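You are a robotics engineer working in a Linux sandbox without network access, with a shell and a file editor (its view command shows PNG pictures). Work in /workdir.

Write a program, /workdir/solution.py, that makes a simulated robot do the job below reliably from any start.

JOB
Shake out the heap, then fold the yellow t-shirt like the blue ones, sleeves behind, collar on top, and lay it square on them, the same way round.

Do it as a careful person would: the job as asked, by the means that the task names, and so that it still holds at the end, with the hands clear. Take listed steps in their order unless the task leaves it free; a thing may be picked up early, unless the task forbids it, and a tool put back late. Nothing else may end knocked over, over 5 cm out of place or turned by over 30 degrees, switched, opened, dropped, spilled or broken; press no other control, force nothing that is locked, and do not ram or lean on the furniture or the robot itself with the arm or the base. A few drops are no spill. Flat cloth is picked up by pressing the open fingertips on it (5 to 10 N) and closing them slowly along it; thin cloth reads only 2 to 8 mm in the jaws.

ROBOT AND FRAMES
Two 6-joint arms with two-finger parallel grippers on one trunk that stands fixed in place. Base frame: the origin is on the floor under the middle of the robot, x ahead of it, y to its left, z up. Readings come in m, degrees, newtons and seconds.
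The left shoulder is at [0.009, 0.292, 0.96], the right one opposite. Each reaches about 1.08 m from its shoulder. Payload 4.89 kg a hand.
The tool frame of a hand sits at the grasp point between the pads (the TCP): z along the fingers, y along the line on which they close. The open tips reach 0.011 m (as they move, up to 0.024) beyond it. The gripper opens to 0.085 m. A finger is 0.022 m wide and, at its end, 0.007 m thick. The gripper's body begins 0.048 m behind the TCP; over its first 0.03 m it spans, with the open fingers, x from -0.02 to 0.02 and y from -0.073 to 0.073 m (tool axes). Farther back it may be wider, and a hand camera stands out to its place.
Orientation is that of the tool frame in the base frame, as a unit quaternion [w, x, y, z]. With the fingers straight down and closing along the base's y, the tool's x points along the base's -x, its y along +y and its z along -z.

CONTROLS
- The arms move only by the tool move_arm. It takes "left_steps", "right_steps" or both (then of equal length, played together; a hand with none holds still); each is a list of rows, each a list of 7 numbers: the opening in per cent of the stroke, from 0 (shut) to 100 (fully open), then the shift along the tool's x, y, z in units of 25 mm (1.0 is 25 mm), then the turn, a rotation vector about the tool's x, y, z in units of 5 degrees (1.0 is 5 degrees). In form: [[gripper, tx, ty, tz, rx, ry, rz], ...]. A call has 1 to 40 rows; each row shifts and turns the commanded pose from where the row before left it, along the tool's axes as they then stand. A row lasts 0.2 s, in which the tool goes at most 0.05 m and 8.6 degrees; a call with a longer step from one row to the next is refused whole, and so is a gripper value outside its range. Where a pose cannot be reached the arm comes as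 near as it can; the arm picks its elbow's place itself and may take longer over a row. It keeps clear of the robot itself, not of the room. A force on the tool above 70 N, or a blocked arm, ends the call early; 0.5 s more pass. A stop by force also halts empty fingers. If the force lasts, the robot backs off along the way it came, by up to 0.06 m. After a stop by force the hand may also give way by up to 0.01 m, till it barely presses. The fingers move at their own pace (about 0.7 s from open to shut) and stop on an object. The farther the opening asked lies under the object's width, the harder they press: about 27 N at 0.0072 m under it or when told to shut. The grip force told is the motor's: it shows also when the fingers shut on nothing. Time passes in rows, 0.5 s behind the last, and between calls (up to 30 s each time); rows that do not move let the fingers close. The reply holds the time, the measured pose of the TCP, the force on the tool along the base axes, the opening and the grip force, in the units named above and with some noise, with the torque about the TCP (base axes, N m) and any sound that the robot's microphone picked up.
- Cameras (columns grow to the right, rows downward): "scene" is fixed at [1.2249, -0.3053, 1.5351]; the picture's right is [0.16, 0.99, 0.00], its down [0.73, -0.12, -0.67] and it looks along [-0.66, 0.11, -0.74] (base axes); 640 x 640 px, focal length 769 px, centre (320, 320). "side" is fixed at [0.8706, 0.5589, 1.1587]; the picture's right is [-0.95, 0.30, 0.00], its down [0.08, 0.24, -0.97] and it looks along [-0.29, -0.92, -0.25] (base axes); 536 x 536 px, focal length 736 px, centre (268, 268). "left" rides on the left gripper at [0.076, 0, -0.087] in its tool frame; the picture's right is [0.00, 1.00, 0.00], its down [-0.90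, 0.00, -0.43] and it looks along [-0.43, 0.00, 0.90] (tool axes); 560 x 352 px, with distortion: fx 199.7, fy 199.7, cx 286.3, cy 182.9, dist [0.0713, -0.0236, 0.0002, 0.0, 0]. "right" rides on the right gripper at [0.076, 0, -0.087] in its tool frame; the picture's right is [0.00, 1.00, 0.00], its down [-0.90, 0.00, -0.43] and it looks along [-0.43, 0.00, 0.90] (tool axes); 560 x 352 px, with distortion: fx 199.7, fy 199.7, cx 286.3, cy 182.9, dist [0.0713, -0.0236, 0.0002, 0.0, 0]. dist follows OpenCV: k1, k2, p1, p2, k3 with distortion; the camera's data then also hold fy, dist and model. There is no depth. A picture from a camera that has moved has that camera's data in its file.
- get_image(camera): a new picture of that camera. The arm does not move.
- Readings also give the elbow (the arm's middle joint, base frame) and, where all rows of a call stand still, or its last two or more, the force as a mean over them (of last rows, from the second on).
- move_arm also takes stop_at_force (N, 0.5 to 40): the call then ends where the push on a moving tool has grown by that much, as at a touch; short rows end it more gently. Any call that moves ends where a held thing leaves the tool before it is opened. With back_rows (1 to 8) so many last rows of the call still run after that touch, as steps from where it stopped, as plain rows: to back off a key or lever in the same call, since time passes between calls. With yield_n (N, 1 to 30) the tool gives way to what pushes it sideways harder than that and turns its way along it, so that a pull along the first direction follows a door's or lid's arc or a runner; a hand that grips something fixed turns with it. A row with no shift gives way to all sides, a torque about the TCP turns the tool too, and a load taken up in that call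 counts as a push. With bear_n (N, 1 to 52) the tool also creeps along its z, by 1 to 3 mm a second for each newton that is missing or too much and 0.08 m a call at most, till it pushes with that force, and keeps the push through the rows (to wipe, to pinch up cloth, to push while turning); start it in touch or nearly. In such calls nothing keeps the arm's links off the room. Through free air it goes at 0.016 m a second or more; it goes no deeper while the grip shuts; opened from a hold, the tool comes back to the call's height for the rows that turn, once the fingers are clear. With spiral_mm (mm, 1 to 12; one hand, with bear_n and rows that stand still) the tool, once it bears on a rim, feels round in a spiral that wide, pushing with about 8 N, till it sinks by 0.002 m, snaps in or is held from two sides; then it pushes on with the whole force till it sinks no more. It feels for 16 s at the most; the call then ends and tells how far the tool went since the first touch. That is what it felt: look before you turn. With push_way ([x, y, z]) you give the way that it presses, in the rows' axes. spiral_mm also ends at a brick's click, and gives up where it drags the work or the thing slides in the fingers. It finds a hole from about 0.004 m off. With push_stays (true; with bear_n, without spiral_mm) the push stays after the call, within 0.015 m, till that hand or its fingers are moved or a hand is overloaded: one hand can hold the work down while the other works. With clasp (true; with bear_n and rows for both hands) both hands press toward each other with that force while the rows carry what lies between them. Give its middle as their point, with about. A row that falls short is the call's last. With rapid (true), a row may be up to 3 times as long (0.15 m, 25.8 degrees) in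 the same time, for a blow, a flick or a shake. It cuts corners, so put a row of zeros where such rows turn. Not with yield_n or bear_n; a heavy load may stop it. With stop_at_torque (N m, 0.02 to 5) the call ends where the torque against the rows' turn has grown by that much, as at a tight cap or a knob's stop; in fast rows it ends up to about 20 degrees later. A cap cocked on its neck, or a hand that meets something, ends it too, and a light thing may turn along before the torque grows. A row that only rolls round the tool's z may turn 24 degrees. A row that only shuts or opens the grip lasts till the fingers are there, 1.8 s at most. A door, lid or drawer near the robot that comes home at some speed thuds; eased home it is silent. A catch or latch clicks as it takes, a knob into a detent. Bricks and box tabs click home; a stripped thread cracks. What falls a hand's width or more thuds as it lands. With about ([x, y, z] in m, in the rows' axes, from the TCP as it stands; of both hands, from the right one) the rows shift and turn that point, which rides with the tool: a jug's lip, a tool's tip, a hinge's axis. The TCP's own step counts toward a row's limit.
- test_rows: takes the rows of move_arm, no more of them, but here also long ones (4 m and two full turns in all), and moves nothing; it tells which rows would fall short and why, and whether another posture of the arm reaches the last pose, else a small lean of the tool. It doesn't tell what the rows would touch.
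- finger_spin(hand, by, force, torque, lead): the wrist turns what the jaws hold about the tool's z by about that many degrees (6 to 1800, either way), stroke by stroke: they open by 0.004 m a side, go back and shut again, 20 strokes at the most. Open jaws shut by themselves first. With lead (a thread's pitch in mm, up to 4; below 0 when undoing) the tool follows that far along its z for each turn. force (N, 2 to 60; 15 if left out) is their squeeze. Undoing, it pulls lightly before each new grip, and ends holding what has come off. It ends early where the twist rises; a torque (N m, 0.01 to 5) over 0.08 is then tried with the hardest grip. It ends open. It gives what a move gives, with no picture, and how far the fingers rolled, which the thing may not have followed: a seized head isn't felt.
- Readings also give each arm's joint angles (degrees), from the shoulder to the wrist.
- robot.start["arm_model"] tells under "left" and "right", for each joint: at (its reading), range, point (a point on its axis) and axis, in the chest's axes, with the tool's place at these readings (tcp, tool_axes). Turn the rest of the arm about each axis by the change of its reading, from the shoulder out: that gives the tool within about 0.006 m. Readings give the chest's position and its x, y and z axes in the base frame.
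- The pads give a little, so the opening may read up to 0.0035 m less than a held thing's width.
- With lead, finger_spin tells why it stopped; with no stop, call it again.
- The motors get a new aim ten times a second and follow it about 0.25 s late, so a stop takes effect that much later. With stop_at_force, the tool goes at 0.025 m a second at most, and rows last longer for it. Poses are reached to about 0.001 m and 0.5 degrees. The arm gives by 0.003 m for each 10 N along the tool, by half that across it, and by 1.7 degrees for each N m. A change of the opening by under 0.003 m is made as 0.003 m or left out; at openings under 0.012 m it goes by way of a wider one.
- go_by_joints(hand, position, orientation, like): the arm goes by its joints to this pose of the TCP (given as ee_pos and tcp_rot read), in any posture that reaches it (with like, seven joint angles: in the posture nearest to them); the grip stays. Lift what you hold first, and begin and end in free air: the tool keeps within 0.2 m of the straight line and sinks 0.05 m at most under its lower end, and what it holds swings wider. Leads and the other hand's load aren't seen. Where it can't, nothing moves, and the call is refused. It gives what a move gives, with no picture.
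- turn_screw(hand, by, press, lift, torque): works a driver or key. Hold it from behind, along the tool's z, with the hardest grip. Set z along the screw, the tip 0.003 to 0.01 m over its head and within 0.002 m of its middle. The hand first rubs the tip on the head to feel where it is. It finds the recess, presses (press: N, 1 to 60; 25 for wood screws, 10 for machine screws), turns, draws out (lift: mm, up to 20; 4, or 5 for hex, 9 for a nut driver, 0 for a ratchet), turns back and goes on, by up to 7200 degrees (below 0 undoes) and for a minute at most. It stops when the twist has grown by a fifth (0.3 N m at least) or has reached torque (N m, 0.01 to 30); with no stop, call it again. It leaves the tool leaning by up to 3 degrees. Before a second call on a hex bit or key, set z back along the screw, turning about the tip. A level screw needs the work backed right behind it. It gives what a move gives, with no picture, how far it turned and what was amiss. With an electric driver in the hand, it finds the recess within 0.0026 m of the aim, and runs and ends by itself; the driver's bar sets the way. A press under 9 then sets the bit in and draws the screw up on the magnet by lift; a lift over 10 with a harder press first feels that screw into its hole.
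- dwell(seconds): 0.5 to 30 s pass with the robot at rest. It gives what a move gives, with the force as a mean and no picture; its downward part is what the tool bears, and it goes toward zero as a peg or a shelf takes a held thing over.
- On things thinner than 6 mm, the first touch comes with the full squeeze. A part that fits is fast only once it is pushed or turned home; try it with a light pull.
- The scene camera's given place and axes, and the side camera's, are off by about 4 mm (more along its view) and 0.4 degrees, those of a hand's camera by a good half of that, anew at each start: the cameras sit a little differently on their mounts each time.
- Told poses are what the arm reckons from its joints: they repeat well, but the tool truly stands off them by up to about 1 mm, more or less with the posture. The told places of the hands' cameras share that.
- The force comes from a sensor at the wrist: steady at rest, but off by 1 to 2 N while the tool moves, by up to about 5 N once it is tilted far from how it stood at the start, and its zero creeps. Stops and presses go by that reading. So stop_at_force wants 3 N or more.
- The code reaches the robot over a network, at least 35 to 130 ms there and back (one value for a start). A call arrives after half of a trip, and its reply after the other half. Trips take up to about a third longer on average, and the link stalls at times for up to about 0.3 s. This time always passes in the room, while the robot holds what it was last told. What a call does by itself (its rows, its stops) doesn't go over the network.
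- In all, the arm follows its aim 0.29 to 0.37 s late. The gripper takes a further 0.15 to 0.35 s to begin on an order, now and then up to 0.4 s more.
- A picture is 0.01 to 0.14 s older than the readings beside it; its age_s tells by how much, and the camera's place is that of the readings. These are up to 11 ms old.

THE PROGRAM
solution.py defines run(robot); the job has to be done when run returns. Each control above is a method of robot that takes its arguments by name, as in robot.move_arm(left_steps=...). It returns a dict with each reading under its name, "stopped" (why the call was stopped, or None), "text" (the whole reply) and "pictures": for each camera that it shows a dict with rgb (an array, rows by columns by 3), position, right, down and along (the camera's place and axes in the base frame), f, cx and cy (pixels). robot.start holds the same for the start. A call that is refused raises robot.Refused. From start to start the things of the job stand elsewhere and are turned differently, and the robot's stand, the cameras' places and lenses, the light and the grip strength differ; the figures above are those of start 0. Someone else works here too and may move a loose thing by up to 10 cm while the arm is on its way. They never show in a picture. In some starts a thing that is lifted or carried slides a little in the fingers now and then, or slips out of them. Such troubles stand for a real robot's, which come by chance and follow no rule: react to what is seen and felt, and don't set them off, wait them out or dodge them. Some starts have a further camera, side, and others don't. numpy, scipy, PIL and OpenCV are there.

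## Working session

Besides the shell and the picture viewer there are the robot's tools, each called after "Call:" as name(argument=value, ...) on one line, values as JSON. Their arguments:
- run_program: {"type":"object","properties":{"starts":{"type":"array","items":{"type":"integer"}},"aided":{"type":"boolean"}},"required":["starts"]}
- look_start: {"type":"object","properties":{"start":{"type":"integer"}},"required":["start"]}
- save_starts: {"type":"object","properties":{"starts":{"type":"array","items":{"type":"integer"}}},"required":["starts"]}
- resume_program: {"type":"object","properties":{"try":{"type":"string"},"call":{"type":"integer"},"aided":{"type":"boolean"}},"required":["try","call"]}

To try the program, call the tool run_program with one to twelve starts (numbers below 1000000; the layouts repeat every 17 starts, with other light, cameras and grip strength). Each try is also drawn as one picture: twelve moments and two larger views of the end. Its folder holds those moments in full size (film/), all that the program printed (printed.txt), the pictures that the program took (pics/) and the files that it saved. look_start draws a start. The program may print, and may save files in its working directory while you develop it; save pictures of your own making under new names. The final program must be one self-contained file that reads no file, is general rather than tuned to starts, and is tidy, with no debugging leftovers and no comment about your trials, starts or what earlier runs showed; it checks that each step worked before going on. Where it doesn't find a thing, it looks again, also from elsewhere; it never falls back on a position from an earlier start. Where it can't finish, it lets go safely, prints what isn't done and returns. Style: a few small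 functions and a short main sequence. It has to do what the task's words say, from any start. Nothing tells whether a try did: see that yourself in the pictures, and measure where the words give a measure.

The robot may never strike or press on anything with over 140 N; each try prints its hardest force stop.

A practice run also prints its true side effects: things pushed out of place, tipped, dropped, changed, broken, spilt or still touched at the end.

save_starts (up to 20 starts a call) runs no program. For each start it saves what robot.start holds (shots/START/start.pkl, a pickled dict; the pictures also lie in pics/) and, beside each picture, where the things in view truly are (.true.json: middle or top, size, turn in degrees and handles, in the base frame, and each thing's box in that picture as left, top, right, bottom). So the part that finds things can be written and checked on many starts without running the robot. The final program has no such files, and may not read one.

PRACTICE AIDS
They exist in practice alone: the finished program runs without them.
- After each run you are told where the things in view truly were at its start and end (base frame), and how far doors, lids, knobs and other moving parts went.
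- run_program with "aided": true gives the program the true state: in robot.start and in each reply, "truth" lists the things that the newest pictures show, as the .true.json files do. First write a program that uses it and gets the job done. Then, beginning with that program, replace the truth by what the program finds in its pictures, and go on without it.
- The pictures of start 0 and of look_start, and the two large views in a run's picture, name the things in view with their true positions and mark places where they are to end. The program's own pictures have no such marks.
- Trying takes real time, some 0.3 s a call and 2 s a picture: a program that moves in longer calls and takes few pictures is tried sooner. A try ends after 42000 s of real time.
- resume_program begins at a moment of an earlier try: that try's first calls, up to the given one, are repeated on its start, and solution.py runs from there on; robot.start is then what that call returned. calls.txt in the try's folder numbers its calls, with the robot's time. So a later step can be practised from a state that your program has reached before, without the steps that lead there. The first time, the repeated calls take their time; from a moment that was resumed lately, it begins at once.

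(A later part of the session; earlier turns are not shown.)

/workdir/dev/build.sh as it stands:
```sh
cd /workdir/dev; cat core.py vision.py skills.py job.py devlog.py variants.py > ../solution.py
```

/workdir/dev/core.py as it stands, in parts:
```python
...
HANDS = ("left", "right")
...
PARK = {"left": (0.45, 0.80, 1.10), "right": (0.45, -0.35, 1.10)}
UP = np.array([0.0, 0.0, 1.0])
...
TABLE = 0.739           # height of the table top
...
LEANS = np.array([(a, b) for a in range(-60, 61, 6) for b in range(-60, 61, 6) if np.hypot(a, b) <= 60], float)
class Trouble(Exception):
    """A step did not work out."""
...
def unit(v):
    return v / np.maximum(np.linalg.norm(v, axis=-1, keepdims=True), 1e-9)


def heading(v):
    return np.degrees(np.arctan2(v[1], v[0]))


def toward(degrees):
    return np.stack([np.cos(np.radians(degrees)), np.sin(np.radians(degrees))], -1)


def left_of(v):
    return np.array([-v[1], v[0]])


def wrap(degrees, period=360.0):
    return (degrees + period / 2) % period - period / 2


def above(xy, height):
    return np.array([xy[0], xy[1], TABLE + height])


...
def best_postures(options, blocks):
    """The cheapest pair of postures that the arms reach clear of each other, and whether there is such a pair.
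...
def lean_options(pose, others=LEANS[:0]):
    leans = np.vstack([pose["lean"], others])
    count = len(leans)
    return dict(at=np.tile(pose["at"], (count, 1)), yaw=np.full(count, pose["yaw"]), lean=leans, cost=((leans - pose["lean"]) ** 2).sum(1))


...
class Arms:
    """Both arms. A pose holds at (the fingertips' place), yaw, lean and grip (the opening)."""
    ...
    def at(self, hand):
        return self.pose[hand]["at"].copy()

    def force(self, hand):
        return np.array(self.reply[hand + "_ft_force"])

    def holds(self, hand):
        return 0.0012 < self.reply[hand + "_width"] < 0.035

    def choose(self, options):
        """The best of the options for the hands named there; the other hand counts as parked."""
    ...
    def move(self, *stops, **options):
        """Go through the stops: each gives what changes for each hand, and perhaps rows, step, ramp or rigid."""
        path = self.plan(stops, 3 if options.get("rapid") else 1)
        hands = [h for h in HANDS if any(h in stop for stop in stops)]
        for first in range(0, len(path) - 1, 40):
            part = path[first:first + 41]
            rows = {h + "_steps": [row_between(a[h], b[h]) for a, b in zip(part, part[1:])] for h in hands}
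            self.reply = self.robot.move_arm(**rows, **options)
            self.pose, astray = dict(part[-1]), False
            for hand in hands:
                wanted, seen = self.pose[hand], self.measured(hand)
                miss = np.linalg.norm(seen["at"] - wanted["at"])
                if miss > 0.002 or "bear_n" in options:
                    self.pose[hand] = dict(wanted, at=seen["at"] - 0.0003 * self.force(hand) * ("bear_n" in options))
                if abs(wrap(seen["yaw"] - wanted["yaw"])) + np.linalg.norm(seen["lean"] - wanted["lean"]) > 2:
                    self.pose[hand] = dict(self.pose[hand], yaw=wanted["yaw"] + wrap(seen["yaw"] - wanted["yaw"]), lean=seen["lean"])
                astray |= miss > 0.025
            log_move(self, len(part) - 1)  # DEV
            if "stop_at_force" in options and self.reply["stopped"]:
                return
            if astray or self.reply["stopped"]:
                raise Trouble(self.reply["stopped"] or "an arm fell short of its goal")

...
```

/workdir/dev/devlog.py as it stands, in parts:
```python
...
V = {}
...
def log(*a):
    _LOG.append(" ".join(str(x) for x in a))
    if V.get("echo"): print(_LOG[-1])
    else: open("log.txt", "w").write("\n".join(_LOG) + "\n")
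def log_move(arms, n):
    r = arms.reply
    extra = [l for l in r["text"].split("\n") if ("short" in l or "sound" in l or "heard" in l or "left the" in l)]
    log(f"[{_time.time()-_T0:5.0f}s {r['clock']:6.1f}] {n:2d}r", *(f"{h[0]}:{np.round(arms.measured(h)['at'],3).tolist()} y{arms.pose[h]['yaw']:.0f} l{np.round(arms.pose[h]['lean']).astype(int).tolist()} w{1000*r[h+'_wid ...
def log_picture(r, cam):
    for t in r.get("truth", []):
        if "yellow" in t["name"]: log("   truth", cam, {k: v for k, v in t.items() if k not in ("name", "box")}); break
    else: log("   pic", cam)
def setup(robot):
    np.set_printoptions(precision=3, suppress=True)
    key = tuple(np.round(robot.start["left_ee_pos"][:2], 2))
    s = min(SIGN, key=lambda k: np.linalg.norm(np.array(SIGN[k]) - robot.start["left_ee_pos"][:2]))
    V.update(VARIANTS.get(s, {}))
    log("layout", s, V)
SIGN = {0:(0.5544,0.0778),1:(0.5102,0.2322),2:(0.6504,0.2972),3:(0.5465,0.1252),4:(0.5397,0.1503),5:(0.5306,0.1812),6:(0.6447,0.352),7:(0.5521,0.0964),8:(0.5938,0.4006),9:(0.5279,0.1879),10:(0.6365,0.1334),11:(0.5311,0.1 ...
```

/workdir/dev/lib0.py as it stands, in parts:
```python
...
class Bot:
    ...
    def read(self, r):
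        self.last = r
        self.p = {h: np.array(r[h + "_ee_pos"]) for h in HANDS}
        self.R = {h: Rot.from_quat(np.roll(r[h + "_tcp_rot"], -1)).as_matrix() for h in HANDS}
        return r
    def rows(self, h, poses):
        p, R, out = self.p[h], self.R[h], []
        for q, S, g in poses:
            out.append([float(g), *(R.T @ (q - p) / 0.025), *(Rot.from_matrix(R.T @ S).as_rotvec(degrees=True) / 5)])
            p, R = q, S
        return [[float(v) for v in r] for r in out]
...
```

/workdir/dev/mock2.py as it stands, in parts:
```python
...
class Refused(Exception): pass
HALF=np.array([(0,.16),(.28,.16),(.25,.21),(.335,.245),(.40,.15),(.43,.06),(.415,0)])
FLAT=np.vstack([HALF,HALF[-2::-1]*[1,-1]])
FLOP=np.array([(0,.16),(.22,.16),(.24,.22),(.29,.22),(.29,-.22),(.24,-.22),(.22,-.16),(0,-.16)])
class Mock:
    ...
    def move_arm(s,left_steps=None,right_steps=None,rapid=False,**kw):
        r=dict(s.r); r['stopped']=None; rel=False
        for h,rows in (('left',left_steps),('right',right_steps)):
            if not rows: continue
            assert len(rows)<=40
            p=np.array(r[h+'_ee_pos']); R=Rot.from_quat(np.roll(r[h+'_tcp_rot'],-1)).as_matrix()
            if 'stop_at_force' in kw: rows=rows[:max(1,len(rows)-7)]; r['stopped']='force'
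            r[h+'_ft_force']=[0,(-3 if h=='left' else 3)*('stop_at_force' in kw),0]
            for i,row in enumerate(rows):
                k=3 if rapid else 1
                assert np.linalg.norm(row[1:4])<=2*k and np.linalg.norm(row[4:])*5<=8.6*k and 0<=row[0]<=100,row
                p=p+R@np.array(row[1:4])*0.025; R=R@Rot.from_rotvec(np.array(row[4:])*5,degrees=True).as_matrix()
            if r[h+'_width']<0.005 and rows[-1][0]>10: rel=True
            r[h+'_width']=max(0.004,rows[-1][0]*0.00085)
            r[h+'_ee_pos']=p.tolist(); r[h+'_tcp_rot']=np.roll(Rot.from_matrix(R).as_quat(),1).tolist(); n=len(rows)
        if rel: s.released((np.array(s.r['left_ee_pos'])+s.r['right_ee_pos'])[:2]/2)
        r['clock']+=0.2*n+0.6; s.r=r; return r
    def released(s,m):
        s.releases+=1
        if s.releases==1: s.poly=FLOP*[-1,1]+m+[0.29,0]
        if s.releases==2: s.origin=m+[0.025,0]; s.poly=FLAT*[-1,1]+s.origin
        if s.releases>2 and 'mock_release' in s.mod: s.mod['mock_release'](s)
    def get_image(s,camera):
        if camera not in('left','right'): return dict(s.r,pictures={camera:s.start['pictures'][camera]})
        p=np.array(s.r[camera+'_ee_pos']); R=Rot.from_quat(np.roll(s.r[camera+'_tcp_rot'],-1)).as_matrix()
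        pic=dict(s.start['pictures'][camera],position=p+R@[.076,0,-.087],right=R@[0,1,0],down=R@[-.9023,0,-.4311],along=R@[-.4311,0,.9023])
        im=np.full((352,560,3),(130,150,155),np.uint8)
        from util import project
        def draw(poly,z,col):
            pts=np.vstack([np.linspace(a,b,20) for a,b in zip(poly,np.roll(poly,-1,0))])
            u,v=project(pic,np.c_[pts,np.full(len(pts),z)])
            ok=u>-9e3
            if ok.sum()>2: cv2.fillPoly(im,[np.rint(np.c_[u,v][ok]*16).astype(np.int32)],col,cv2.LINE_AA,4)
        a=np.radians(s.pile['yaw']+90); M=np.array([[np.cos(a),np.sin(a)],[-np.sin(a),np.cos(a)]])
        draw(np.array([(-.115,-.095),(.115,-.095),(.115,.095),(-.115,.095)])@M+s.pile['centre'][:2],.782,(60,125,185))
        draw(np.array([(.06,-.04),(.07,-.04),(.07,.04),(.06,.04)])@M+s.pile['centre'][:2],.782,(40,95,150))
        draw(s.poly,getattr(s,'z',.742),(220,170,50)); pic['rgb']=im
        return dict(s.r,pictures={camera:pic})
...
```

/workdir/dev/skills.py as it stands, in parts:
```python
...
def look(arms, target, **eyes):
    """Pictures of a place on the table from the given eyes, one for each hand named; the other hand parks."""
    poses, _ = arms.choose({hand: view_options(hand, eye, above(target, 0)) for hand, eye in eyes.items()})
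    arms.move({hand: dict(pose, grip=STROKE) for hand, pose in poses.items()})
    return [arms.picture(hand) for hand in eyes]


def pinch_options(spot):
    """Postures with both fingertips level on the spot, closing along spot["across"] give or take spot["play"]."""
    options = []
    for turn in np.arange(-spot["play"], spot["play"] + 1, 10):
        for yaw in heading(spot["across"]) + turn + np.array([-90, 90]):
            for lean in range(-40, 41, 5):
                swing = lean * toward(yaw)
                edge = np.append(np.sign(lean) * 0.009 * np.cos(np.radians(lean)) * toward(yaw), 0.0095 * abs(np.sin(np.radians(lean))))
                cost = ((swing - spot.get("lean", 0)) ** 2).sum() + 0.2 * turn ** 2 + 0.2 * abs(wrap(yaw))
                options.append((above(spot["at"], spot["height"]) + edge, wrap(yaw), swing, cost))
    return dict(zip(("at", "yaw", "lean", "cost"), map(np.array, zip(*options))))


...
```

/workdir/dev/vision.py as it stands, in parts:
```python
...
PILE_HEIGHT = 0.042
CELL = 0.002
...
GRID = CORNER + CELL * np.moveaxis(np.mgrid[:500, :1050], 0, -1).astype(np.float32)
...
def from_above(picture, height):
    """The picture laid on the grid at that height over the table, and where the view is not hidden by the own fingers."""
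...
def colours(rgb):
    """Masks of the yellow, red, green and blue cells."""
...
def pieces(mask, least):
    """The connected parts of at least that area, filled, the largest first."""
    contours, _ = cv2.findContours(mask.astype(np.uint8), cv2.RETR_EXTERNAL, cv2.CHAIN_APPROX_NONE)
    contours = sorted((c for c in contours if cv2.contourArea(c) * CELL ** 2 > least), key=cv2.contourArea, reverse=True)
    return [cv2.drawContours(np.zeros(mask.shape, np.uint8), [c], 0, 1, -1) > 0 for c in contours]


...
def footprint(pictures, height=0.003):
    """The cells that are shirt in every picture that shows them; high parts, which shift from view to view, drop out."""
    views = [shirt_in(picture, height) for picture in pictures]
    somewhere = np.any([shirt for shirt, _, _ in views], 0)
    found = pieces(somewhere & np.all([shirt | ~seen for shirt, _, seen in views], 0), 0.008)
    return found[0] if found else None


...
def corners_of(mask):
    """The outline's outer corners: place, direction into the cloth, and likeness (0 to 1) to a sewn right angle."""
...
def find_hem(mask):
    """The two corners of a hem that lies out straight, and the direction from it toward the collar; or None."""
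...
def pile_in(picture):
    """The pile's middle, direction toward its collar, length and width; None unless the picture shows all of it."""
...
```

View /workdir/pics/a.png

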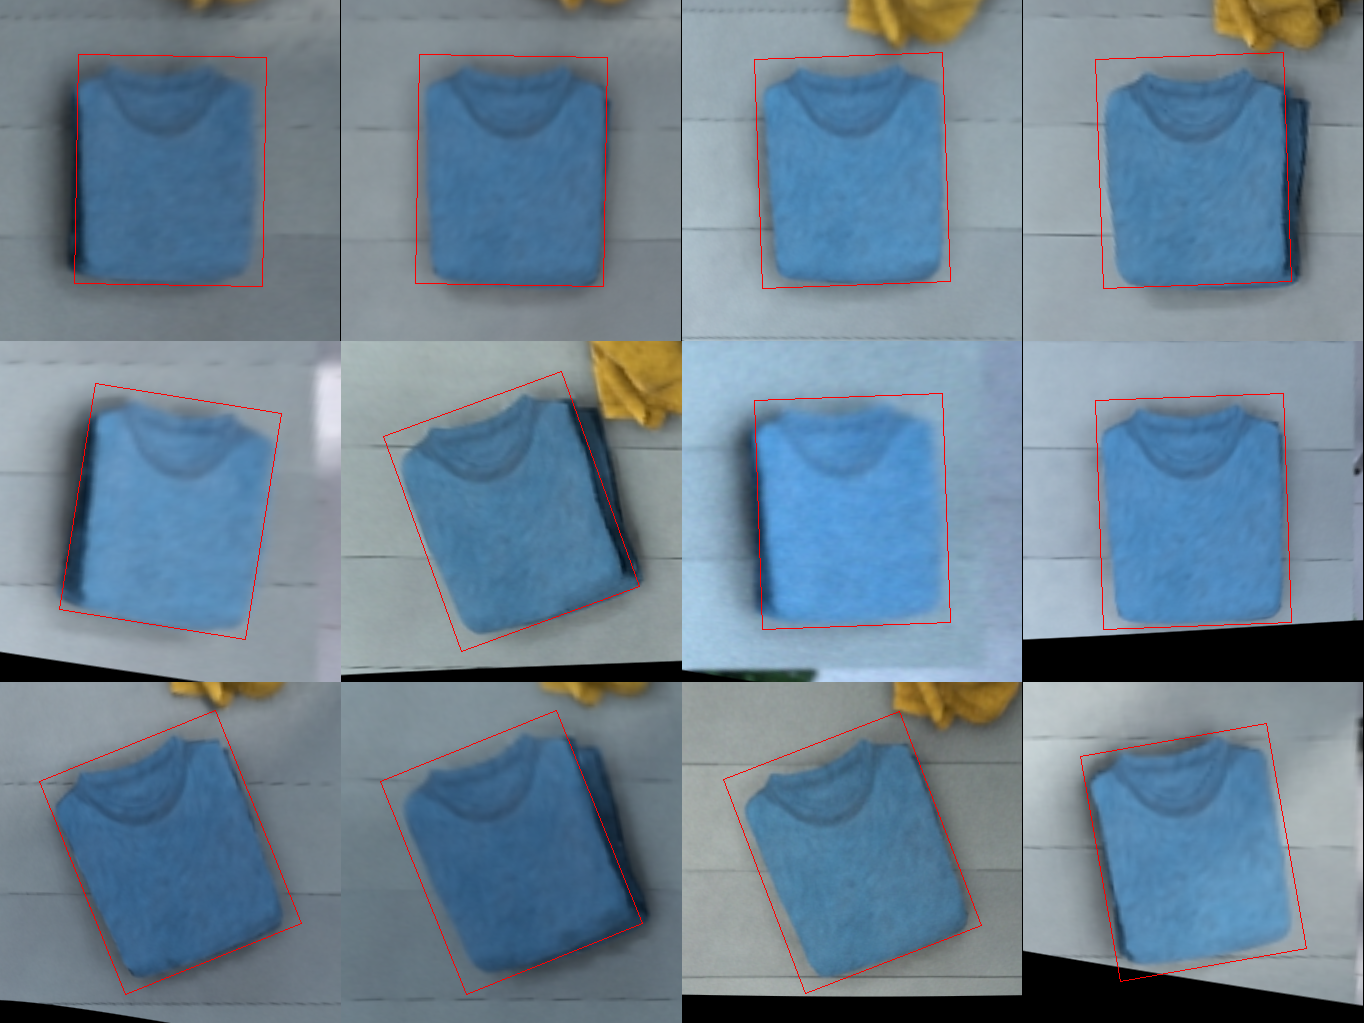

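```bash
cd /workdir/dev; cp job.py old_job1.py; cp skills.py old_skills1.py; python3 - <<'E'
s=open('core.py').read()
s=s.replace('''        for first in range(0, len(path) - 1, 40):
            part = path[first:first + 41]
''','''        most = 6 if "stop_at_force" in options else 12 if any(map(self.holds, HANDS)) else 40
        size = int(np.ceil((len(path) - 1) / np.ceil((len(path) - 1) / most)))
        for first in range(0, len(path) - 1, size):
            part = path[first:first + size + 1]
''')
s=s.replace('''        return 0.0012 < self.reply[hand + "_width"] < 0.035
''','''        return self.pose[hand]["grip"] == 0 and self.reply[hand + "_width"] > 0.0012
''')
open('core.py','w').write(s)
s=open('skills.py').read()
a=s.index('def pinch_options'); 
s=s[:a]+'''def edge_spot(edge, inward, bite=0.026, height=0.002):
    """One finger is to stand still on the cloth, bite inside its edge; the other sweeps the edge up to it."""
    return dict(at=edge + (bite - 0.003) / 2 * inward, across=inward, slide=bite / 2 * inward, play=0, height=height, opening=bite + 0.004)


def pinch_options(spot):
    """Postures with both fingertips level on the spot, closing along spot["across"] give or take spot["play"]."""
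    options = []
    for turn in np.arange(-spot["play"], spot["play"] + 1, 10):
        for yaw in heading(spot["across"]) + turn + np.array([-90, 90]):
            for lean in range(-40, 41, 5):
                swing = lean * toward(yaw)
                edge = np.append(np.sign(lean) * 0.009 * np.cos(np.radians(lean)) * toward(yaw), 0.0095 * abs(np.sin(np.radians(lean))))
                cost = (swing ** 2).sum() + 0.2 * turn ** 2 + 0.2 * abs(wrap(yaw - spot.get("yaw", 0)))
                options.append((above(spot["at"], spot["height"]) + edge, wrap(yaw), swing + spot.get("tilt", 0), cost))
    return dict(zip(("at", "yaw", "lean", "cost"), map(np.array, zip(*options))))


def hover(arms, spots, height=0.07):
    """Bring the open fingers over the spots; gives the poses in which they will touch."""
    poses, feasible = arms.choose({hand: pinch_options(spot) for hand, spot in spots.items()})
    if not feasible:
        raise Trouble("the cloth lies out of reach")
    over = {hand: dict(poses[hand], at=poses[hand]["at"] + height * UP, grip=spot["opening"]) for hand, spot in spots.items()}
    idle = {hand: poses[hand] for hand in HANDS if hand not in spots and np.linalg.norm(arms.at(hand) - PARK[hand]) > 0.01}
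    arms.move({**over, **idle})
    return {hand: poses[hand] for hand in spots}


def pinch(arms, spots, poses=None):
    """Press the open fingertips on the cloth and shut them slowly along it."""
    poses = poses or hover(arms, spots)
    arms.move({h: dict(p, at=p["at"] + 0.018 * UP) for h, p in poses.items()},
              dict({h: dict(at=p["at"] + 0.001 * UP) for h, p in poses.items()}, rows=2, rigid=True))
    slides = {h: np.append(spots[h].get("slide", 0.006 * toward(poses[h]["yaw"])), 0) for h in poses}
    arms.move(dict({h: {} for h in poses}, rows=2, rigid=True),
              dict({h: dict(at=arms.at(h) + slides[h], grip=0.0) for h in poses}, rows=4, ramp=True, rigid=True), bear_n=V.get("press", 6))
    if not all(arms.holds(hand) for hand in poses):
        raise Trouble("the fingers shut on nothing")


def release(arms, hands, way, wipe=0.025, opening=0.018):
    """Open the fingers, stroke on along way so that the rear one lays the edge flat, and rise."""
    way = np.append(way, 0)
    arms.move(dict({h: dict(at=arms.at(h) + opening / 2 * way, grip=opening) for h in hands}, rows=3, rigid=True),
              dict({h: dict(at=arms.at(h) + (opening / 2 + wipe) * way) for h in hands}, rows=2),
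              dict({h: dict(at=arms.at(h) + (opening / 2 + wipe) * way + 0.06 * UP) for h in hands}, rows=2))


def turn_over(arms, edges, way, reach, bite=0.026, top=0.013, shift=0, rise=0.4, wipe=0.025, tilt=0):
    """Fold the cloth at these edge points (one for each hand) along way, about the line that lies reach from them."""
    pinch(arms, {hand: edge_spot(edge, way, bite) for hand, edge in edges.items()})
    start = {hand: dict(arms.pose[hand]) for hand in edges}
    stops = []
    for t in np.linspace(0, 1, 7)[1:]:
        stop = dict(step=0.035)
        for hand, edge in edges.items():
            travel = above(edge + (2 * reach - bite - 0.004) * way + shift, top) - start[hand]["at"]
            arc = travel * (1 - np.cos(np.pi * t)) / 2 + rise * np.linalg.norm(travel) * np.sin(np.pi * t) * UP
            stop[hand] = dict(at=start[hand]["at"] + arc, lean=(1 - t) * start[hand]["lean"] - t * tilt * way)
        stops.append(stop)
    arms.move(*stops)
    release(arms, list(edges), way, wipe)


def abreast(x, y, height, span, **rest):
    return {hand: dict(rest, at=above((x, y + side * span / 2), height)) for hand, side in zip(HANDS, (1, -1))}


def span_of(arms):
    return np.linalg.norm(arms.at("left") - arms.at("right"))


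def stretch(arms, most=0.56):
    """Draw the hands apart till the cloth between them is just taut."""
    x, y, z = (arms.at("left") + arms.at("right")) / 2
    while span_of(arms) < most - 0.01:
        arms.move(dict(abreast(x, y, z - TABLE, most), step=0.01), stop_at_force=3)
        if arms.force("right")[1] - arms.force("left")[1] > 3:
            break
    return span_of(arms) - 0.015
'''
open('skills.py','w').write(s)
E
cat > job.py <<'E'


# ---------------------------------------------------------------- the job

UPRIGHT = dict(lean=(0, 0))


def survey(arms):
    pictures = look(arms, (0.6, -0.05), left=above((0.55, 0.3), 0.58), right=above((0.55, -0.15), 0.58))
    heap = GRID[footprint(pictures, 0.03)].mean(0)
    return next((p for p in map(pile_in, pictures[::-1]) if p), None) or find_pile(arms, pictures), heap


def find_pile(arms, pictures):
    for _ in range(3):
        views = [from_above(picture, PILE_HEIGHT) for picture in pictures]
        blue = pieces(np.any([colours(rgb)["blue"] & seen for rgb, seen in views], 0), 0.008)
        if not blue:
            break
        place = GRID[blue[0]].mean(0)
        pictures = look(arms, place, right=above(place - (0.02, 0), 0.42))
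        pile = pile_in(pictures[0])
        if pile:
            return pile
    raise Trouble("the blue shirts are not to be seen")


def corner_spot(corner, inset=0.028, opening=0.034):
    return dict(at=corner["at"] + inset * corner["inward"], across=left_of(corner["inward"]), play=90, height=0.003, opening=opening)


def farthest(arms, y, span, height, yaws, most):
    """How far ahead, up to most, both hands get abreast."""
    for x in np.arange(most, 0.6, -0.01):
        goal = abreast(x, y, height, span, lean=np.zeros(2))
        if best_postures({h: lean_options(dict(goal[h], yaw=yaws[h]), LEANS[np.hypot(*LEANS.T) < 32]) for h in HANDS}, arms.blocks)[1]:
            break
    return x


def shake_out(arms, heap, lane):
    pictures = look(arms, heap, left=above(heap + (-0.08, 0.13), 0.33), right=above(heap + (-0.03, -0.15), 0.33))
    corners = corners_of(footprint(pictures))
    pair = max(((a, b) for a in corners for b in corners if a["at"][1] > b["at"][1]),
               key=lambda p: np.linalg.norm(p[0]["at"] - p[1]["at"]) * (0.5 + p[0]["likeness"]) * (0.5 + p[1]["likeness"]))
    log("corners", pair)
    spots = {hand: corner_spot(corner) for hand, corner in zip(HANDS, pair)}
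    pinch(arms, spots, hover(arms, spots, 0.14))
    hang = abreast(0.62, lane, 0.44, span_of(arms) + 0.06, **UPRIGHT)
    for hand, corner, other in zip(HANDS, pair, (-90, 90)):
        hang[hand]["yaw"] = np.clip(arms.pose[hand]["yaw"] + wrap(other - heading(corner["inward"])), -90, 110)
    arms.move({h: dict(at=arms.at(h) + (-0.04, 0, 0.28)) for h in HANDS}, hang)
    span = stretch(arms)
    high, low = (dict(abreast(0.62, lane, height, span), rigid=True) for height in (0.44, 0.33))
    arms.move(low, low, high, high, low, low, high, high, rapid=True)
    arms.move(abreast(0.69, lane, 0.31, span, **UPRIGHT), abreast(0.38, lane, 0.025, span, **UPRIGHT))
    release(arms, HANDS, (0, 0), opening=0.045)


def see_shirt(arms, place):
    picture, = look(arms, place, left=above(place + np.array([-0.05, 0]), 0.56))
    return footprint([picture])


def lay_out(arms, lane):
    a, b, along = find_hem(see_shirt(arms, np.array([0.5, lane])))
    ends = sorted((a, b), key=lambda p: -p[1])
    spots = {}
    for hand, end, other in zip(HANDS, ends, ends[::-1]):
        if V.get("hem") == "cross":
            spots[hand] = edge_spot(end + 0.016 * along, unit(other - end))
        else:
            spots[hand] = edge_spot(end + 0.016 * unit(other - end), along)
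    pinch(arms, spots)
    span = span_of(arms) + V.get("hem_extra", 0.0)
    yaws = {h: arms.pose[h]["yaw"] + wrap(90 - heading(ends[0] - ends[1])) for h in HANDS}
    end = farthest(arms, lane, span, 0.008, yaws, 0.79) - 0.035
    log("hem end", end)
    hang = abreast(end - 0.44, lane, 0.47, span, **UPRIGHT)
    for hand in HANDS:
        hang[hand]["yaw"] = yaws[hand]
    arms.move(abreast(arms.at("left")[0] - 0.08, lane, 0.25, span, **UPRIGHT), hang)
    if V.get("fling"):
        arms.move(abreast(end - 0.06, lane, 0.035, span, **UPRIGHT), rapid=True)
    else:
        arms.move(dict(abreast(end - 0.45, lane, 0.42, span, **UPRIGHT), rows=2), abreast(end - 0.06, lane, 0.035, span, **UPRIGHT))
    arms.move(dict(abreast(end, lane, 0.009, span, **UPRIGHT), step=0.03))
    release(arms, HANDS, (1, 0), wipe=0.02)


def extent(mask, origin, way, band=0.011):
    """How far the mask reaches from origin along way, within band of that line."""
    cells = GRID[mask] - origin
    return (cells[np.abs(cells @ left_of(way)) < band] @ way).max() + CELL / 2


def fold_sides(arms, place, width):
    mask = see_shirt(arms, place)
    a, b, along = find_hem(mask)
    hem = (a + b) / 2
    hem = hem + left_of(along) * np.mean([s * extent(mask, hem + 0.12 * along, s * left_of(along)) for s in (1, -1)])
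    for k, side in enumerate((1, -1)):
        out = side * left_of(along)
        var = V["flaps"][k]
        for name in var["seq"]:
            u = dict(H=0.02, h=0.02, Q=0.07, M=0.19, S=var.get("su", 0.31), A=0.265, T=0.35)[name]
            if name == "h":
                cells = GRID[mask] - hem
                u = max(0.0, (cells @ along)[np.argmax(cells @ (out - along))]) + 0.02
            v = extent(mask, hem + u * along, out)
            line = width / 2 - (var.get("taper", 0.005) if name in "HhQ" else 0)
            log("flap", side, name, "u", u, "v", v, "line", line)
            turn_over(arms, dict(left=hem + u * along + v * out), -out, v - line, shift=dict(H=0.012, h=0.015 - u).get(name, 0) * along,
                      top=0.02 if name in "SAT" else 0.013, **var.get("kw", {}))
            mask = see_shirt(arms, place)
    return hem, along, mask


def fold_half(arms, hem, along, mask):
    length = extent(mask, hem, along, 0.08)
    points = dict(left=hem) if V.get("half", 1) == 1 else {h: hem + s * 0.062 * left_of(along) for h, s in zip(HANDS, (-1, 1))}
    edges = {h: p + 0.05 * along - along * extent(mask, p + 0.05 * along, -along) for h, p in points.items()}
    log("half", length, edges)
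    turn_over(arms, edges, along, (length - V.get("short", 0.02)) / 2, bite=V.get("half_bite", 0.03), top=0.022, rise=V.get("half_rise", 0.4))


def stack(arms, place, along):
    picture, = look(arms, place, left=above(place, 0.42))
    mask = footprint([picture], 0.012)
    pile = find_pile(arms, [picture])
    cells = GRID[mask]
    axes = np.c_[along, left_of(along)]
    low, high = np.percentile(cells @ axes, [0.5, 99.5], axis=0)
    middle = axes @ (low + high) / 2
    log("packet", middle, high - low, "pile", pile)
    bite, grab = V.get("bite", 0.034), V.get("grab", 0.064)
    spots = {}
    for hand, side in zip(HANDS, (-1, 1)):
        line = middle + side * grab * left_of(along)
        spots[hand] = dict(edge_spot(line + extent(mask, line, along) * along, -along, bite, 0.006), tilt=-V.get("scoop", 8) * along, yaw=-90 * side)
    pinch(arms, spots)
    turn = wrap(heading(pile["along"]) - heading(-along))
    held = {h: dict(arms.pose[h], local=(arms.at(h)[:2] - middle) @ axes) for h in HANDS}
    def over_pile(back, height):
        return {h: dict(at=above(pile["middle"] + (p["local"][0] - back) * pile["along"] - p["local"][1] * left_of(pile["along"]), PILE_HEIGHT + height),
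                        yaw=p["yaw"] + turn, lean=-V.get("lay_tilt", 0) * pile["along"] * (height < 0.1)) for h, p in held.items()}
    arms.move({h: dict(at=arms.at(h) + np.append(-0.1 * along, 0.17), **UPRIGHT) for h in HANDS},
              {h: dict(at=arms.at(h) + np.append(-0.12 * along, 0.31), **UPRIGHT) for h in HANDS})
    arms.picture("left")
    arms.move(over_pile(0.215, 0.27))
    arms.picture("scene")
    arms.move(dict(over_pile(0.215, 0.21), step=0.03), dict(over_pile(0.035, 0.035), step=0.03), dict(over_pile(0.003, 0.012), step=0.02))
    arms.picture("scene")
    release(arms, HANDS, pile["along"], wipe=0.03, opening=0.026)
    look(arms, pile["middle"], right=above(pile["middle"] - (0.02, 0), 0.36))
    look(arms, pile["middle"], left=above(pile["middle"] + (0, 0.3), 0.2))
    arms.picture("scene")


def run(robot):
    setup(robot)  # DEV
    arms = Arms(robot)
    try:
        pile, heap = V["pile"] if "pile" in V else survey(arms)
        log("pile", pile, "heap", heap)
        half = np.array([pile["length"], pile["width"]]) / 2
        arms.blocks = [(pile["middle"], pile["along"], half, TABLE + PILE_HEIGHT)]
        border = pile["middle"][1] + half @ np.abs(pile["along"][::-1])
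        lane = np.clip(border + 0.25, 0.2, max(0.48, border + 0.185))
        lane = V.get("lane", lane)
        log("lane", lane)
        if V.get("stage", 0) < 1: shake_out(arms, heap, lane)
        if V.get("stage", 0) < 2: lay_out(arms, lane)
        hem, along, mask = fold_sides(arms, np.array([0.54, lane]), V.get("width", 0.18))
        if V.get("stop") == "flaps": return
        fold_half(arms, hem, along, mask)
        stack(arms, hem + 0.31 * along, along)
    except Trouble as trouble:
        print("trouble", trouble)
        arms.picture("left"); arms.picture("scene")
E
cat > variants.py <<'E'
def F(seq, taper=0.005, su=0.31, **kw): return dict(seq=seq, taper=taper, su=su, kw=kw)
VARIANTS = {
 0: dict(flaps=[F("HS"), F("Sh")], half=2),
 7: dict(flaps=[F("HS", taper=0.012), F("HS", taper=0.012, su=0.33)], hem="cross", fling=1, scoop=0),
 4: dict(flaps=[F("Sh"), F("Sh", su=0.28)], fling=1, bite=0.044),
 5: dict(flaps=[F("HS", rise=0.55), F("HS", bite=0.02)], hem="cross"),
 10: dict(flaps=[F("QS"), F("HS", tilt=25)], half=2, lay_tilt=25),
 12: dict(flaps=[F("HS", wipe=0.04), F("Sh", wipe=0.04)], short=0.035),
 15: dict(flaps=[F("HA"), F("HT")], hem="cross", half_rise=0.3, lay_tilt=-20),
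 16: dict(flaps=[F("HS"), F("HS")]),
}
RESUME = {82.4: dict(stage=2, lane=0.424, flaps=[F("HS"), F("Sh")], pile=(dict(middle=np.array([0.375,0.06]), along=toward(24), length=0.214, width=0.18), None))}
E
python3 - <<'E'
s=open('/workdir/dev/devlog.py').read()
s=s.replace("    V.update(VARIANTS.get(s, {}))\n","    c = robot.start['clock']\n    V.update(VARIANTS.get(s, {}) if c < 1 else RESUME[min(RESUME, key=lambda k: abs(k - c))])\n")
s=s.replace("""F{r[h+'_ft_force']}" for h in HANDS)""","""F{r[h+'_ft_force']}" for h in hands)""").replace("def log_move(arms, n):","def log_move(arms, n, hands):")
s=s.replace("""log("   truth", cam, {k: v for k, v in t.items() if k not in ("name", "box")})""","""log("   truth", cam, {k: v for k, v in t.items() if k not in ("name", "box", "corners")})""")
open('/workdir/dev/devlog.py','w').write(s)
s=open('/workdir/dev/core.py').read()
s=s.replace("log_move(self, len(part) - 1)","log_move(self, len(part) - 1, hands)")
open('/workdir/dev/core.py','w').write(s)
s=open('/workdir/dev/mock2.py').read()
s=s.replace("        if s.releases>2 and 'mock_release' in s.mod: s.mod['mock_release'](s)\n","""        if s.releases in (4,6):
            k=-1 if s.releases==4 else 1; v=(s.poly[:,1]-s.origin[1])*k; s.poly[:,1]=s.origin[1]+k*np.minimum(v,0.09)
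        if s.releases==7: s.poly[:,0]=np.minimum(s.poly[:,0],s.origin[0]-0.2); s.z=0.75
""").replace("if s.releases==2: s.origin=m+[0.025,0]","if s.releases==2: s.origin=m+[0.025,0]")
s=s.replace("(.28,.16),(.25,.21),(.335,.245),(.40,.15),(.43,.06)","(.25,.16),(.25,.2),(.32,.205),(.38,.15),(.43,.06)")
open('/workdir/dev/mock2.py','w').write(s)
E
grep -n "^3[5-9]" ../runs/005_start9/calls.txt; sh build.sh; python3 mock2.py 16 | cut -c1-190 | tail -n 100
```

```text
35:35 78.1 s move_arm
36:36 82.3 s move_arm
37:37 82.4 s get_image
38:38 86.0 s move_arm
39:39 87.6 s move_arm
START 16
layout 16 {'echo': True, 'flaps': [{'seq': 'HS', 'taper': 0.005, 'su': 0.31, 'kw': {}}, {'seq': 'HS', 'taper': 0.005, 'su': 0.31, 'kw': {}}]}
[    0s    1.8]  6r l:[0.621, 0.242, 1.221] y0 l[-3, -31] w85.0 F[0, 0, 0] r:[0.622, -0.131, 1.207] y-0 l[-2, 10] w85.0 F[0, 0, 0] 
   pic left
   pic right
pile {'middle': array([0.56 , 0.265]), 'along': array([0.927, 0.375]), 'length': 0.23681036722660065, 'width': 0.19573610615730286, 'ends': [np.float32(2.3037589), np.float32(0.0)]} heap [0.
lane 0.5850851341399297
[    0s    4.2]  9r l:[0.818, 0.256, 0.974] y-0 l[6, -21] w85.0 F[0, 0, 0] r:[0.853, 0.061, 0.965] y-0 l[-2, 24] w85.0 F[0, 0, 0] 
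   pic left
   pic right
corners ({'at': array([0.737, 0.259]), 'inward': array([ 0.695, -0.719]), 'likeness': np.float64(0.8910432940549664)}, {'at': array([0.912, 0.078]), 'inward': array([-0.707,  0.707]), 'liken
[    1s    6.2]  7r l:[0.756, 0.239, 0.882] y-46 l[0, 0] w34.0 F[0, 0, 0] r:[0.901, 0.097, 0.885] y-5 l[24, 0] w34.0 F[0, 0, 0] 
[    1s    7.8]  5r l:[0.756, 0.239, 0.743] y-46 l[0, 0] w34.0 F[0, 0, 0] r:[0.901, 0.097, 0.746] y-5 l[20, -2] w34.0 F[0, 0, 0] 
   infeasible {'left': array([0.76 , 0.235, 0.743]), 'right': array([0.907, 0.096, 0.746])}
   infeasible {'left': array([0.757, 0.238, 0.743]), 'right': array([0.902, 0.097, 0.746])}
   infeasible {'left': array([0.758, 0.237, 0.743]), 'right': array([0.904, 0.097, 0.746])}
   infeasible {'left': array([0.759, 0.236, 0.743]), 'right': array([0.905, 0.096, 0.746])}
   infeasible {'left': array([0.76 , 0.235, 0.743]), 'right': array([0.907, 0.096, 0.746])}
[    1s    9.6]  6r l:[0.76, 0.235, 0.743] y-46 l[0, 0] w4.0 F[0, 0, 0] r:[0.907, 0.096, 0.746] y-5 l[20, -2] w4.0 F[0, 0, 0] 
[    1s   12.2] 10r l:[0.695, 0.355, 1.062] y-57 l[0, 0] w4.0 F[0, 0, 0] r:[0.805, 0.186, 1.064] y-16 l[24, 16] w4.0 F[0, 0, 0] 
[    1s   14.6]  9r l:[0.62, 0.716, 1.179] y-90 l[0, 0] w4.0 F[0, 0, 0] r:[0.62, 0.454, 1.179] y-50 l[24, 48] w4.0 F[0, 0, 0] 
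[    1s   15.4]  5r l:[0.62, 0.726, 1.179] y-90 l[0, 0] w4.0 F[0, -3, 0] r:[0.62, 0.444, 1.179] y-50 l[24, 48] w4.0 F[0, 3, 0] force
[    1s   17.6]  8r l:[0.62, 0.718, 1.179] y-90 l[0, 0] w4.0 F[0, 0, 0] r:[0.62, 0.452, 1.179] y-50 l[24, 48] w4.0 F[0, 0, 0] 
[    1s   19.6]  7r l:[0.597, 0.718, 0.963] y-90 l[0, 0] w4.0 F[0, 0, 0] r:[0.597, 0.452, 0.963] y-50 l[17, 35] w4.0 F[0, 0, 0] 
[    1s   21.6]  7r l:[0.38, 0.718, 0.764] y-90 l[0, 0] w4.0 F[0, 0, 0] r:[0.38, 0.452, 0.764] y-50 l[0, 6] w4.0 F[0, 0, 0] 
[    1s   23.6]  7r l:[0.38, 0.718, 0.824] y-90 l[0, 0] w45.0 F[0, 0, 0] r:[0.38, 0.452, 0.824] y-50 l[0, 6] w45.0 F[0, 0, 0] 
[    1s   28.0] 19r l:[0.522, 0.585, 1.186] y0 l[-2, 0] w85.0 F[0, 0, 0] r:[0.45, -0.35, 1.1] y-0 l[0, 0] w85.0 F[0, 0, 0] 
   pic left
trouble the cloth lies out of reach
   pic left
   pic scene
END clock 28 cpu 1.0
```

```bash
cd /workdir/dev; python3 - <<'E'
s=open('skills.py').read()
a=s.index('def edge_spot'); b=s.index('def hover')
s=s[:a]+'''def edge_spot(edge, inward, bite=0.026, height=0.002, play=0):
    """One finger is to stand still on the cloth, bite inside its edge; the other sweeps the edge up to it."""
    return dict(at=edge + (bite - 0.002) * inward, way=inward, slide=bite / 2, play=play, height=height, opening=bite + 0.004)


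def pinch_options(spot):
    """Postures from which the jaws shut on the spot as they slide along its way, give or take its play."""
    options = []
    for turn in np.arange(-spot["play"], spot["play"] + 1, 10):
        start = above(spot["at"] - spot["slide"] * toward(heading(spot["way"]) + turn), spot["height"])
        for yaw in heading(spot["way"]) + turn + np.array([-90, 90]):
            for lean in range(-45, 46, 5):
                swing = lean * toward(yaw)
                edge = np.append(np.sign(lean) * 0.009 * np.cos(np.radians(lean)) * toward(yaw), 0.0095 * abs(np.sin(np.radians(lean))))
                cost = (swing ** 2).sum() + 0.2 * turn ** 2 + 0.2 * abs(wrap(yaw - spot.get("yaw", 0)))
                options.append((start + edge, wrap(yaw), swing + spot.get("tilt", 0), cost))
    return dict(zip(("at", "yaw", "lean", "cost"), map(np.array, zip(*options))))


'''+s[b:]
s=s.replace('''    slides = {h: np.append(spots[h].get("slide", 0.006 * toward(poses[h]["yaw"])), 0) for h in poses}
''','''    lines = {h: toward(pose["yaw"] + 90) for h, pose in poses.items()}
    slides = {h: np.append(np.copysign(spots[h]["slide"], line @ spots[h]["way"]) * line, 0) for h, line in lines.items()}
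''')
open('skills.py','w').write(s)
s=open('job.py').read()
s=s.replace('''across=left_of(corner["inward"]), play=90,''','''way=left_of(corner["inward"]), slide=0.005, play=80,''')
s=s.replace('''edge_spot(end + 0.016 * along, unit(other - end))''','''edge_spot(end + 0.016 * along, unit(other - end), play=50)''')
s=s.replace('''edge_spot(end + 0.016 * unit(other - end), along)''','''edge_spot(end + 0.016 * unit(other - end), along, play=50)''')
s=s.replace("abreast(0.69, lane, 0.31, span, **UPRIGHT), abreast(0.38,","abreast(0.67, lane, 0.31, span, **UPRIGHT), abreast(0.365,")
s=s.replace("hang = abreast(0.62,","hang = abreast(0.6,").replace("dict(abreast(0.62, lane","dict(abreast(0.6, lane")
open('job.py','w').write(s)
s=open('mock2.py').read()
s=s.replace("if 'stop_at_force' in kw: rows=rows[:max(1,len(rows)-7)]; r['stopped']='force'\n            r[h+'_ft_force']=[0,(-3 if h=='left' else 3)*('stop_at_force' in kw),0]",
"taut='stop_at_force' in kw and np.linalg.norm(np.array(s.r['left_ee_pos'])-s.r['right_ee_pos'])>0.385\n            if taut: rows=rows[:1]; r['stopped']='force'\n            r[h+'_ft_force']=[0,(-3 if h=='left' else 3)*taut,0]")
s=s.replace("s.poly=FLOP*[-1,1]+m+[0.29,0]","s.poly=FLOP*[-1,1]+m+[0.25,0]").replace("s.origin=m+[0.025,0]","s.origin=m+[0.026,0]")
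s=s.replace("draw(np.array([(-.115,-.095),(.115,-.095),(.115,.095),(-.115,.095)])","draw(np.array([(-.112,-.088),(.10,-.088),(.10,.088),(-.112,.088)])")
s=s.replace("[(.06,-.04),(.07,-.04),(.07,.04),(.06,.04)]","[(.05,-.04),(.06,-.04),(.06,.04),(.05,.04)]")
open('mock2.py','w').write(s)
E
sh build.sh; python3 mock2.py 16 | cut -c1-170 | tail -n +9 | sed -e 's/ F\[0, 0, 0\]//g' | awk '!/flap/ || 1' | head -90
```

```text
   pic left
   pic right
corners ({'at': array([0.737, 0.259]), 'inward': array([ 0.695, -0.719]), 'likeness': np.float64(0.8910432940549664)}, {'at': array([0.912, 0.078]), 'inward': array([-0.7
[    1s    6.2]  7r l:[0.752, 0.236, 0.882] y-46 l[0, 0] w34.0 r:[0.9, 0.103, 0.885] y5 l[24, 0] w34.0 
[    1s    7.8]  5r l:[0.752, 0.236, 0.743] y-46 l[0, 0] w34.0 r:[0.9, 0.103, 0.746] y5 l[20, 2] w34.0 
[    1s    9.6]  6r l:[0.756, 0.239, 0.743] y-46 l[0, 0] w4.0 r:[0.901, 0.098, 0.746] y5 l[20, 2] w4.0 
[    1s   12.0]  9r l:[0.695, 0.324, 1.051] y-54 l[0, 0] w4.0 r:[0.813, 0.161, 1.054] y-3 l[24, 8] w4.0 
[    1s   14.4]  9r l:[0.6, 0.704, 1.179] y-90 l[0, 0] w4.0 r:[0.6, 0.442, 1.179] y-40 l[24, 42] w4.0 
[    1s   16.0]  5r l:[0.6, 0.754, 1.179] y-90 l[0, 0] w4.0 F[0, np.int64(0), 0] r:[0.6, 0.393, 1.179] y-40 l[24, 42] w4.0 F[0, np.int64(0), 0] 
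[    1s   17.6]  5r l:[0.6, 0.803, 1.179] y-90 l[0, 0] w4.0 F[0, np.int64(0), 0] r:[0.6, 0.343, 1.179] y-40 l[24, 42] w4.0 F[0, np.int64(0), 0] 
[    1s   18.4]  5r l:[0.6, 0.813, 1.179] y-90 l[0, 0] w4.0 F[0, np.int64(-3), 0] r:[0.6, 0.333, 1.179] y-40 l[24, 42] w4.0 F[0, np.int64(3), 0] force
[    1s   20.6]  8r l:[0.6, 0.806, 1.179] y-90 l[0, 0] w4.0 r:[0.6, 0.34, 1.179] y-40 l[24, 42] w4.0 
[    1s   22.6]  7r l:[0.578, 0.806, 0.963] y-90 l[0, 0] w4.0 r:[0.579, 0.34, 0.963] y-40 l[8, 17] w4.0 
[    1s   24.6]  7r l:[0.365, 0.806, 0.764] y-90 l[0, 0] w4.0 r:[0.365, 0.34, 0.764] y-40 l[0, 0] w4.0 
[    1s   26.6]  7r l:[0.365, 0.806, 0.824] y-90 l[0, 0] w45.0 r:[0.365, 0.34, 0.824] y-40 l[-6, 0] w45.0 
[    1s   30.6] 17r l:[0.522, 0.573, 1.186] y-0 l[-2, 0] w85.0 r:[0.45, -0.35, 1.1] y-0 l[0, 0] w85.0 
   pic left
[    1s   35.0] 19r l:[0.605, 0.717, 0.811] y-90 l[0, 0] w30.0 r:[0.607, 0.435, 0.815] y80 l[6, 24] w30.0 
[    1s   36.4]  4r l:[0.605, 0.717, 0.742] y-90 l[0, 0] w30.0 r:[0.607, 0.435, 0.746] y80 l[4, 25] w30.0 
[    1s   38.2]  6r l:[0.592, 0.717, 0.742] y-90 l[0, 0] w4.0 r:[0.594, 0.438, 0.746] y80 l[4, 25] w4.0 
hem end 0.6149999999999999
[    1s   40.4]  8r l:[0.437, 0.713, 1.038] y-90 l[-8, 5] w4.0 r:[0.437, 0.433, 1.038] y80 l[5, 19] w4.0 
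[    1s   42.4]  7r l:[0.175, 0.713, 1.209] y-90 l[-36, 24] w4.0 r:[0.175, 0.433, 1.209] y80 l[-18, 24] w4.0 
[    1s   44.4]  7r l:[0.327, 0.713, 0.999] y-90 l[-21, 10] w4.0 r:[0.327, 0.433, 0.999] y80 l[-12, 16] w4.0 
[    1s   46.4]  7r l:[0.555, 0.713, 0.774] y-90 l[0, 0] w4.0 r:[0.555, 0.433, 0.774] y80 l[12, 12] w4.0 
[    1s   47.6]  3r l:[0.615, 0.713, 0.748] y-90 l[0, 0] w4.0 r:[0.615, 0.433, 0.748] y80 l[6, 24] w4.0 
   infeasible {'left': array([0.624, 0.713, 0.748]), 'right': array([0.624, 0.433, 0.748])}
   infeasible {'left': array([0.618, 0.713, 0.748]), 'right': array([0.618, 0.433, 0.748])}
   infeasible {'left': array([0.621, 0.713, 0.748]), 'right': array([0.621, 0.433, 0.748])}
   infeasible {'left': array([0.624, 0.713, 0.748]), 'right': array([0.624, 0.433, 0.748])}
[    1s   49.6]  7r l:[0.644, 0.713, 0.808] y-90 l[0, 0] w18.0 r:[0.644, 0.433, 0.808] y80 l[18, 24] w18.0 
[    2s   54.0] 19r l:[0.562, 0.573, 1.186] y0 l[-2, 0] w85.0 r:[0.45, -0.35, 1.1] y0 l[0, 0] w85.0 
   pic left
flap 1 H u 0.02 v 0.1628810487180709 line 0.08499999999999999
[    2s   56.4]  9r l:[0.62, 0.416, 0.811] y-0 l[0, 0] w30.0 
[    2s   57.8]  4r l:[0.62, 0.416, 0.742] y-0 l[0, 0] w30.0 
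[    2s   59.6]  6r l:[0.62, 0.429, 0.742] y-0 l[0, 0] w4.0 
[    2s   61.4]  6r l:[0.608, 0.531, 0.752] y-0 l[0, 0] w4.0 
[    2s   63.4]  7r l:[0.608, 0.565, 0.812] y-0 l[0, 0] w18.0 
[    2s   65.8]  9r l:[0.562, 0.573, 1.186] y0 l[-2, 0] w85.0 r:[0.45, -0.35, 1.1] y-0 l[0, 0] w85.0 
   pic left
flap 1 S u 0.31 v 0.2072638740013907 line 0.09
[    2s   68.6] 11r l:[0.321, 0.372, 0.812] y-0 l[-5, 0] w30.0 
[    2s   70.0]  4r l:[0.321, 0.372, 0.743] y-0 l[-5, 0] w30.0 
[    2s   71.8]  6r l:[0.321, 0.385, 0.743] y-0 l[-5, 0] w4.0 
[    2s   74.8] 12r l:[0.33, 0.566, 0.759] y-0 l[0, 0] w4.0 
[    2s   76.8]  7r l:[0.33, 0.6, 0.819] y-0 l[0, 0] w18.0 
[    2s   79.4] 10r l:[0.562, 0.573, 1.186] y0 l[-2, 0] w85.0 r:[0.45, -0.35, 1.1] y-0 l[0, 0] w85.0 
   pic left
flap -1 H u 0.02 v 0.1631450722369312 line 0.08499999999999999
[    2s   81.8]  9r l:[0.621, 0.72, 0.811] y-0 l[0, 0] w30.0 
[    2s   83.2]  4r l:[0.621, 0.72, 0.742] y-0 l[0, 0] w30.0 
[    2s   85.0]  6r l:[0.621, 0.707, 0.742] y-0 l[0, 0] w4.0 
[    2s   86.8]  6r l:[0.608, 0.605, 0.752] y-0 l[0, 0] w4.0 
[    2s   88.8]  7r l:[0.608, 0.571, 0.812] y-0 l[0, 0] w18.0 
[    2s   91.2]  9r l:[0.562, 0.573, 1.186] y0 l[-2, 0] w85.0 r:[0.45, -0.35, 1.1] y-0 l[0, 0] w85.0 
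   pic left
flap -1 S u 0.31 v 0.20676222942178157 line 0.09
[    2s   94.0] 11r l:[0.331, 0.764, 0.811] y-0 l[0, 0] w30.0 
[    2s   95.4]  4r l:[0.331, 0.764, 0.742] y-0 l[0, 0] w30.0 
[    2s   97.2]  6r l:[0.331, 0.751, 0.742] y-0 l[0, 0] w4.0 
[    2s  100.2] 12r l:[0.33, 0.571, 0.759] y-0 l[0, 0] w4.0 
[    2s  102.2]  7r l:[0.33, 0.537, 0.819] y-0 l[0, 0] w18.0 
[    2s  104.8] 10r l:[0.562, 0.573, 1.186] y0 l[-2, 0] w85.0 r:[0.45, -0.35, 1.1] y-0 l[0, 0] w85.0 
   pic left
half 0.3275149902450388 {'left': array([0.643, 0.568])}
[    3s  107.8] 12r l:[0.63, 0.568, 0.811] y90 l[0, 0] w34.0 
[    3s  109.2]  4r l:[0.63, 0.568, 0.742] y90 l[0, 0] w34.0 
[    3s  111.0]  6r l:[0.615, 0.568, 0.742] y90 l[0, 0] w4.0 
[    3s  114.0] 12r l:[0.369, 0.568, 0.761] y90 l[0, 0] w4.0 
[    3s  116.0]  7r l:[0.335, 0.568, 0.821] y90 l[0, 0] w18.0 
[    3s  119.0] 12r l:[0.392, 0.568, 1.04] y0 l[-7, 0] w85.0 r:[0.45, -0.35, 1.1] y-0 l[0, 0] w85.0 
   pic left
[    3s  122.4] 14r l:[0.45, 0.8, 1.1] y0 l[0, 0] w85.0 r:[0.526, 0.25, 1.043] y0 l[-4, 0] w85.0 
   pic right
packet [0.328 0.568] [0.224 0.18 ] pile {'middle': array([0.555, 0.262]), 'along': array([0.928, 0.372]), 'length': 0.21748303961753845, 'width': 0.1807533313035965, 'end
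trouble the cloth lies out of reach
   pic left
   pic scene
END clock 122 cpu 3.0
```

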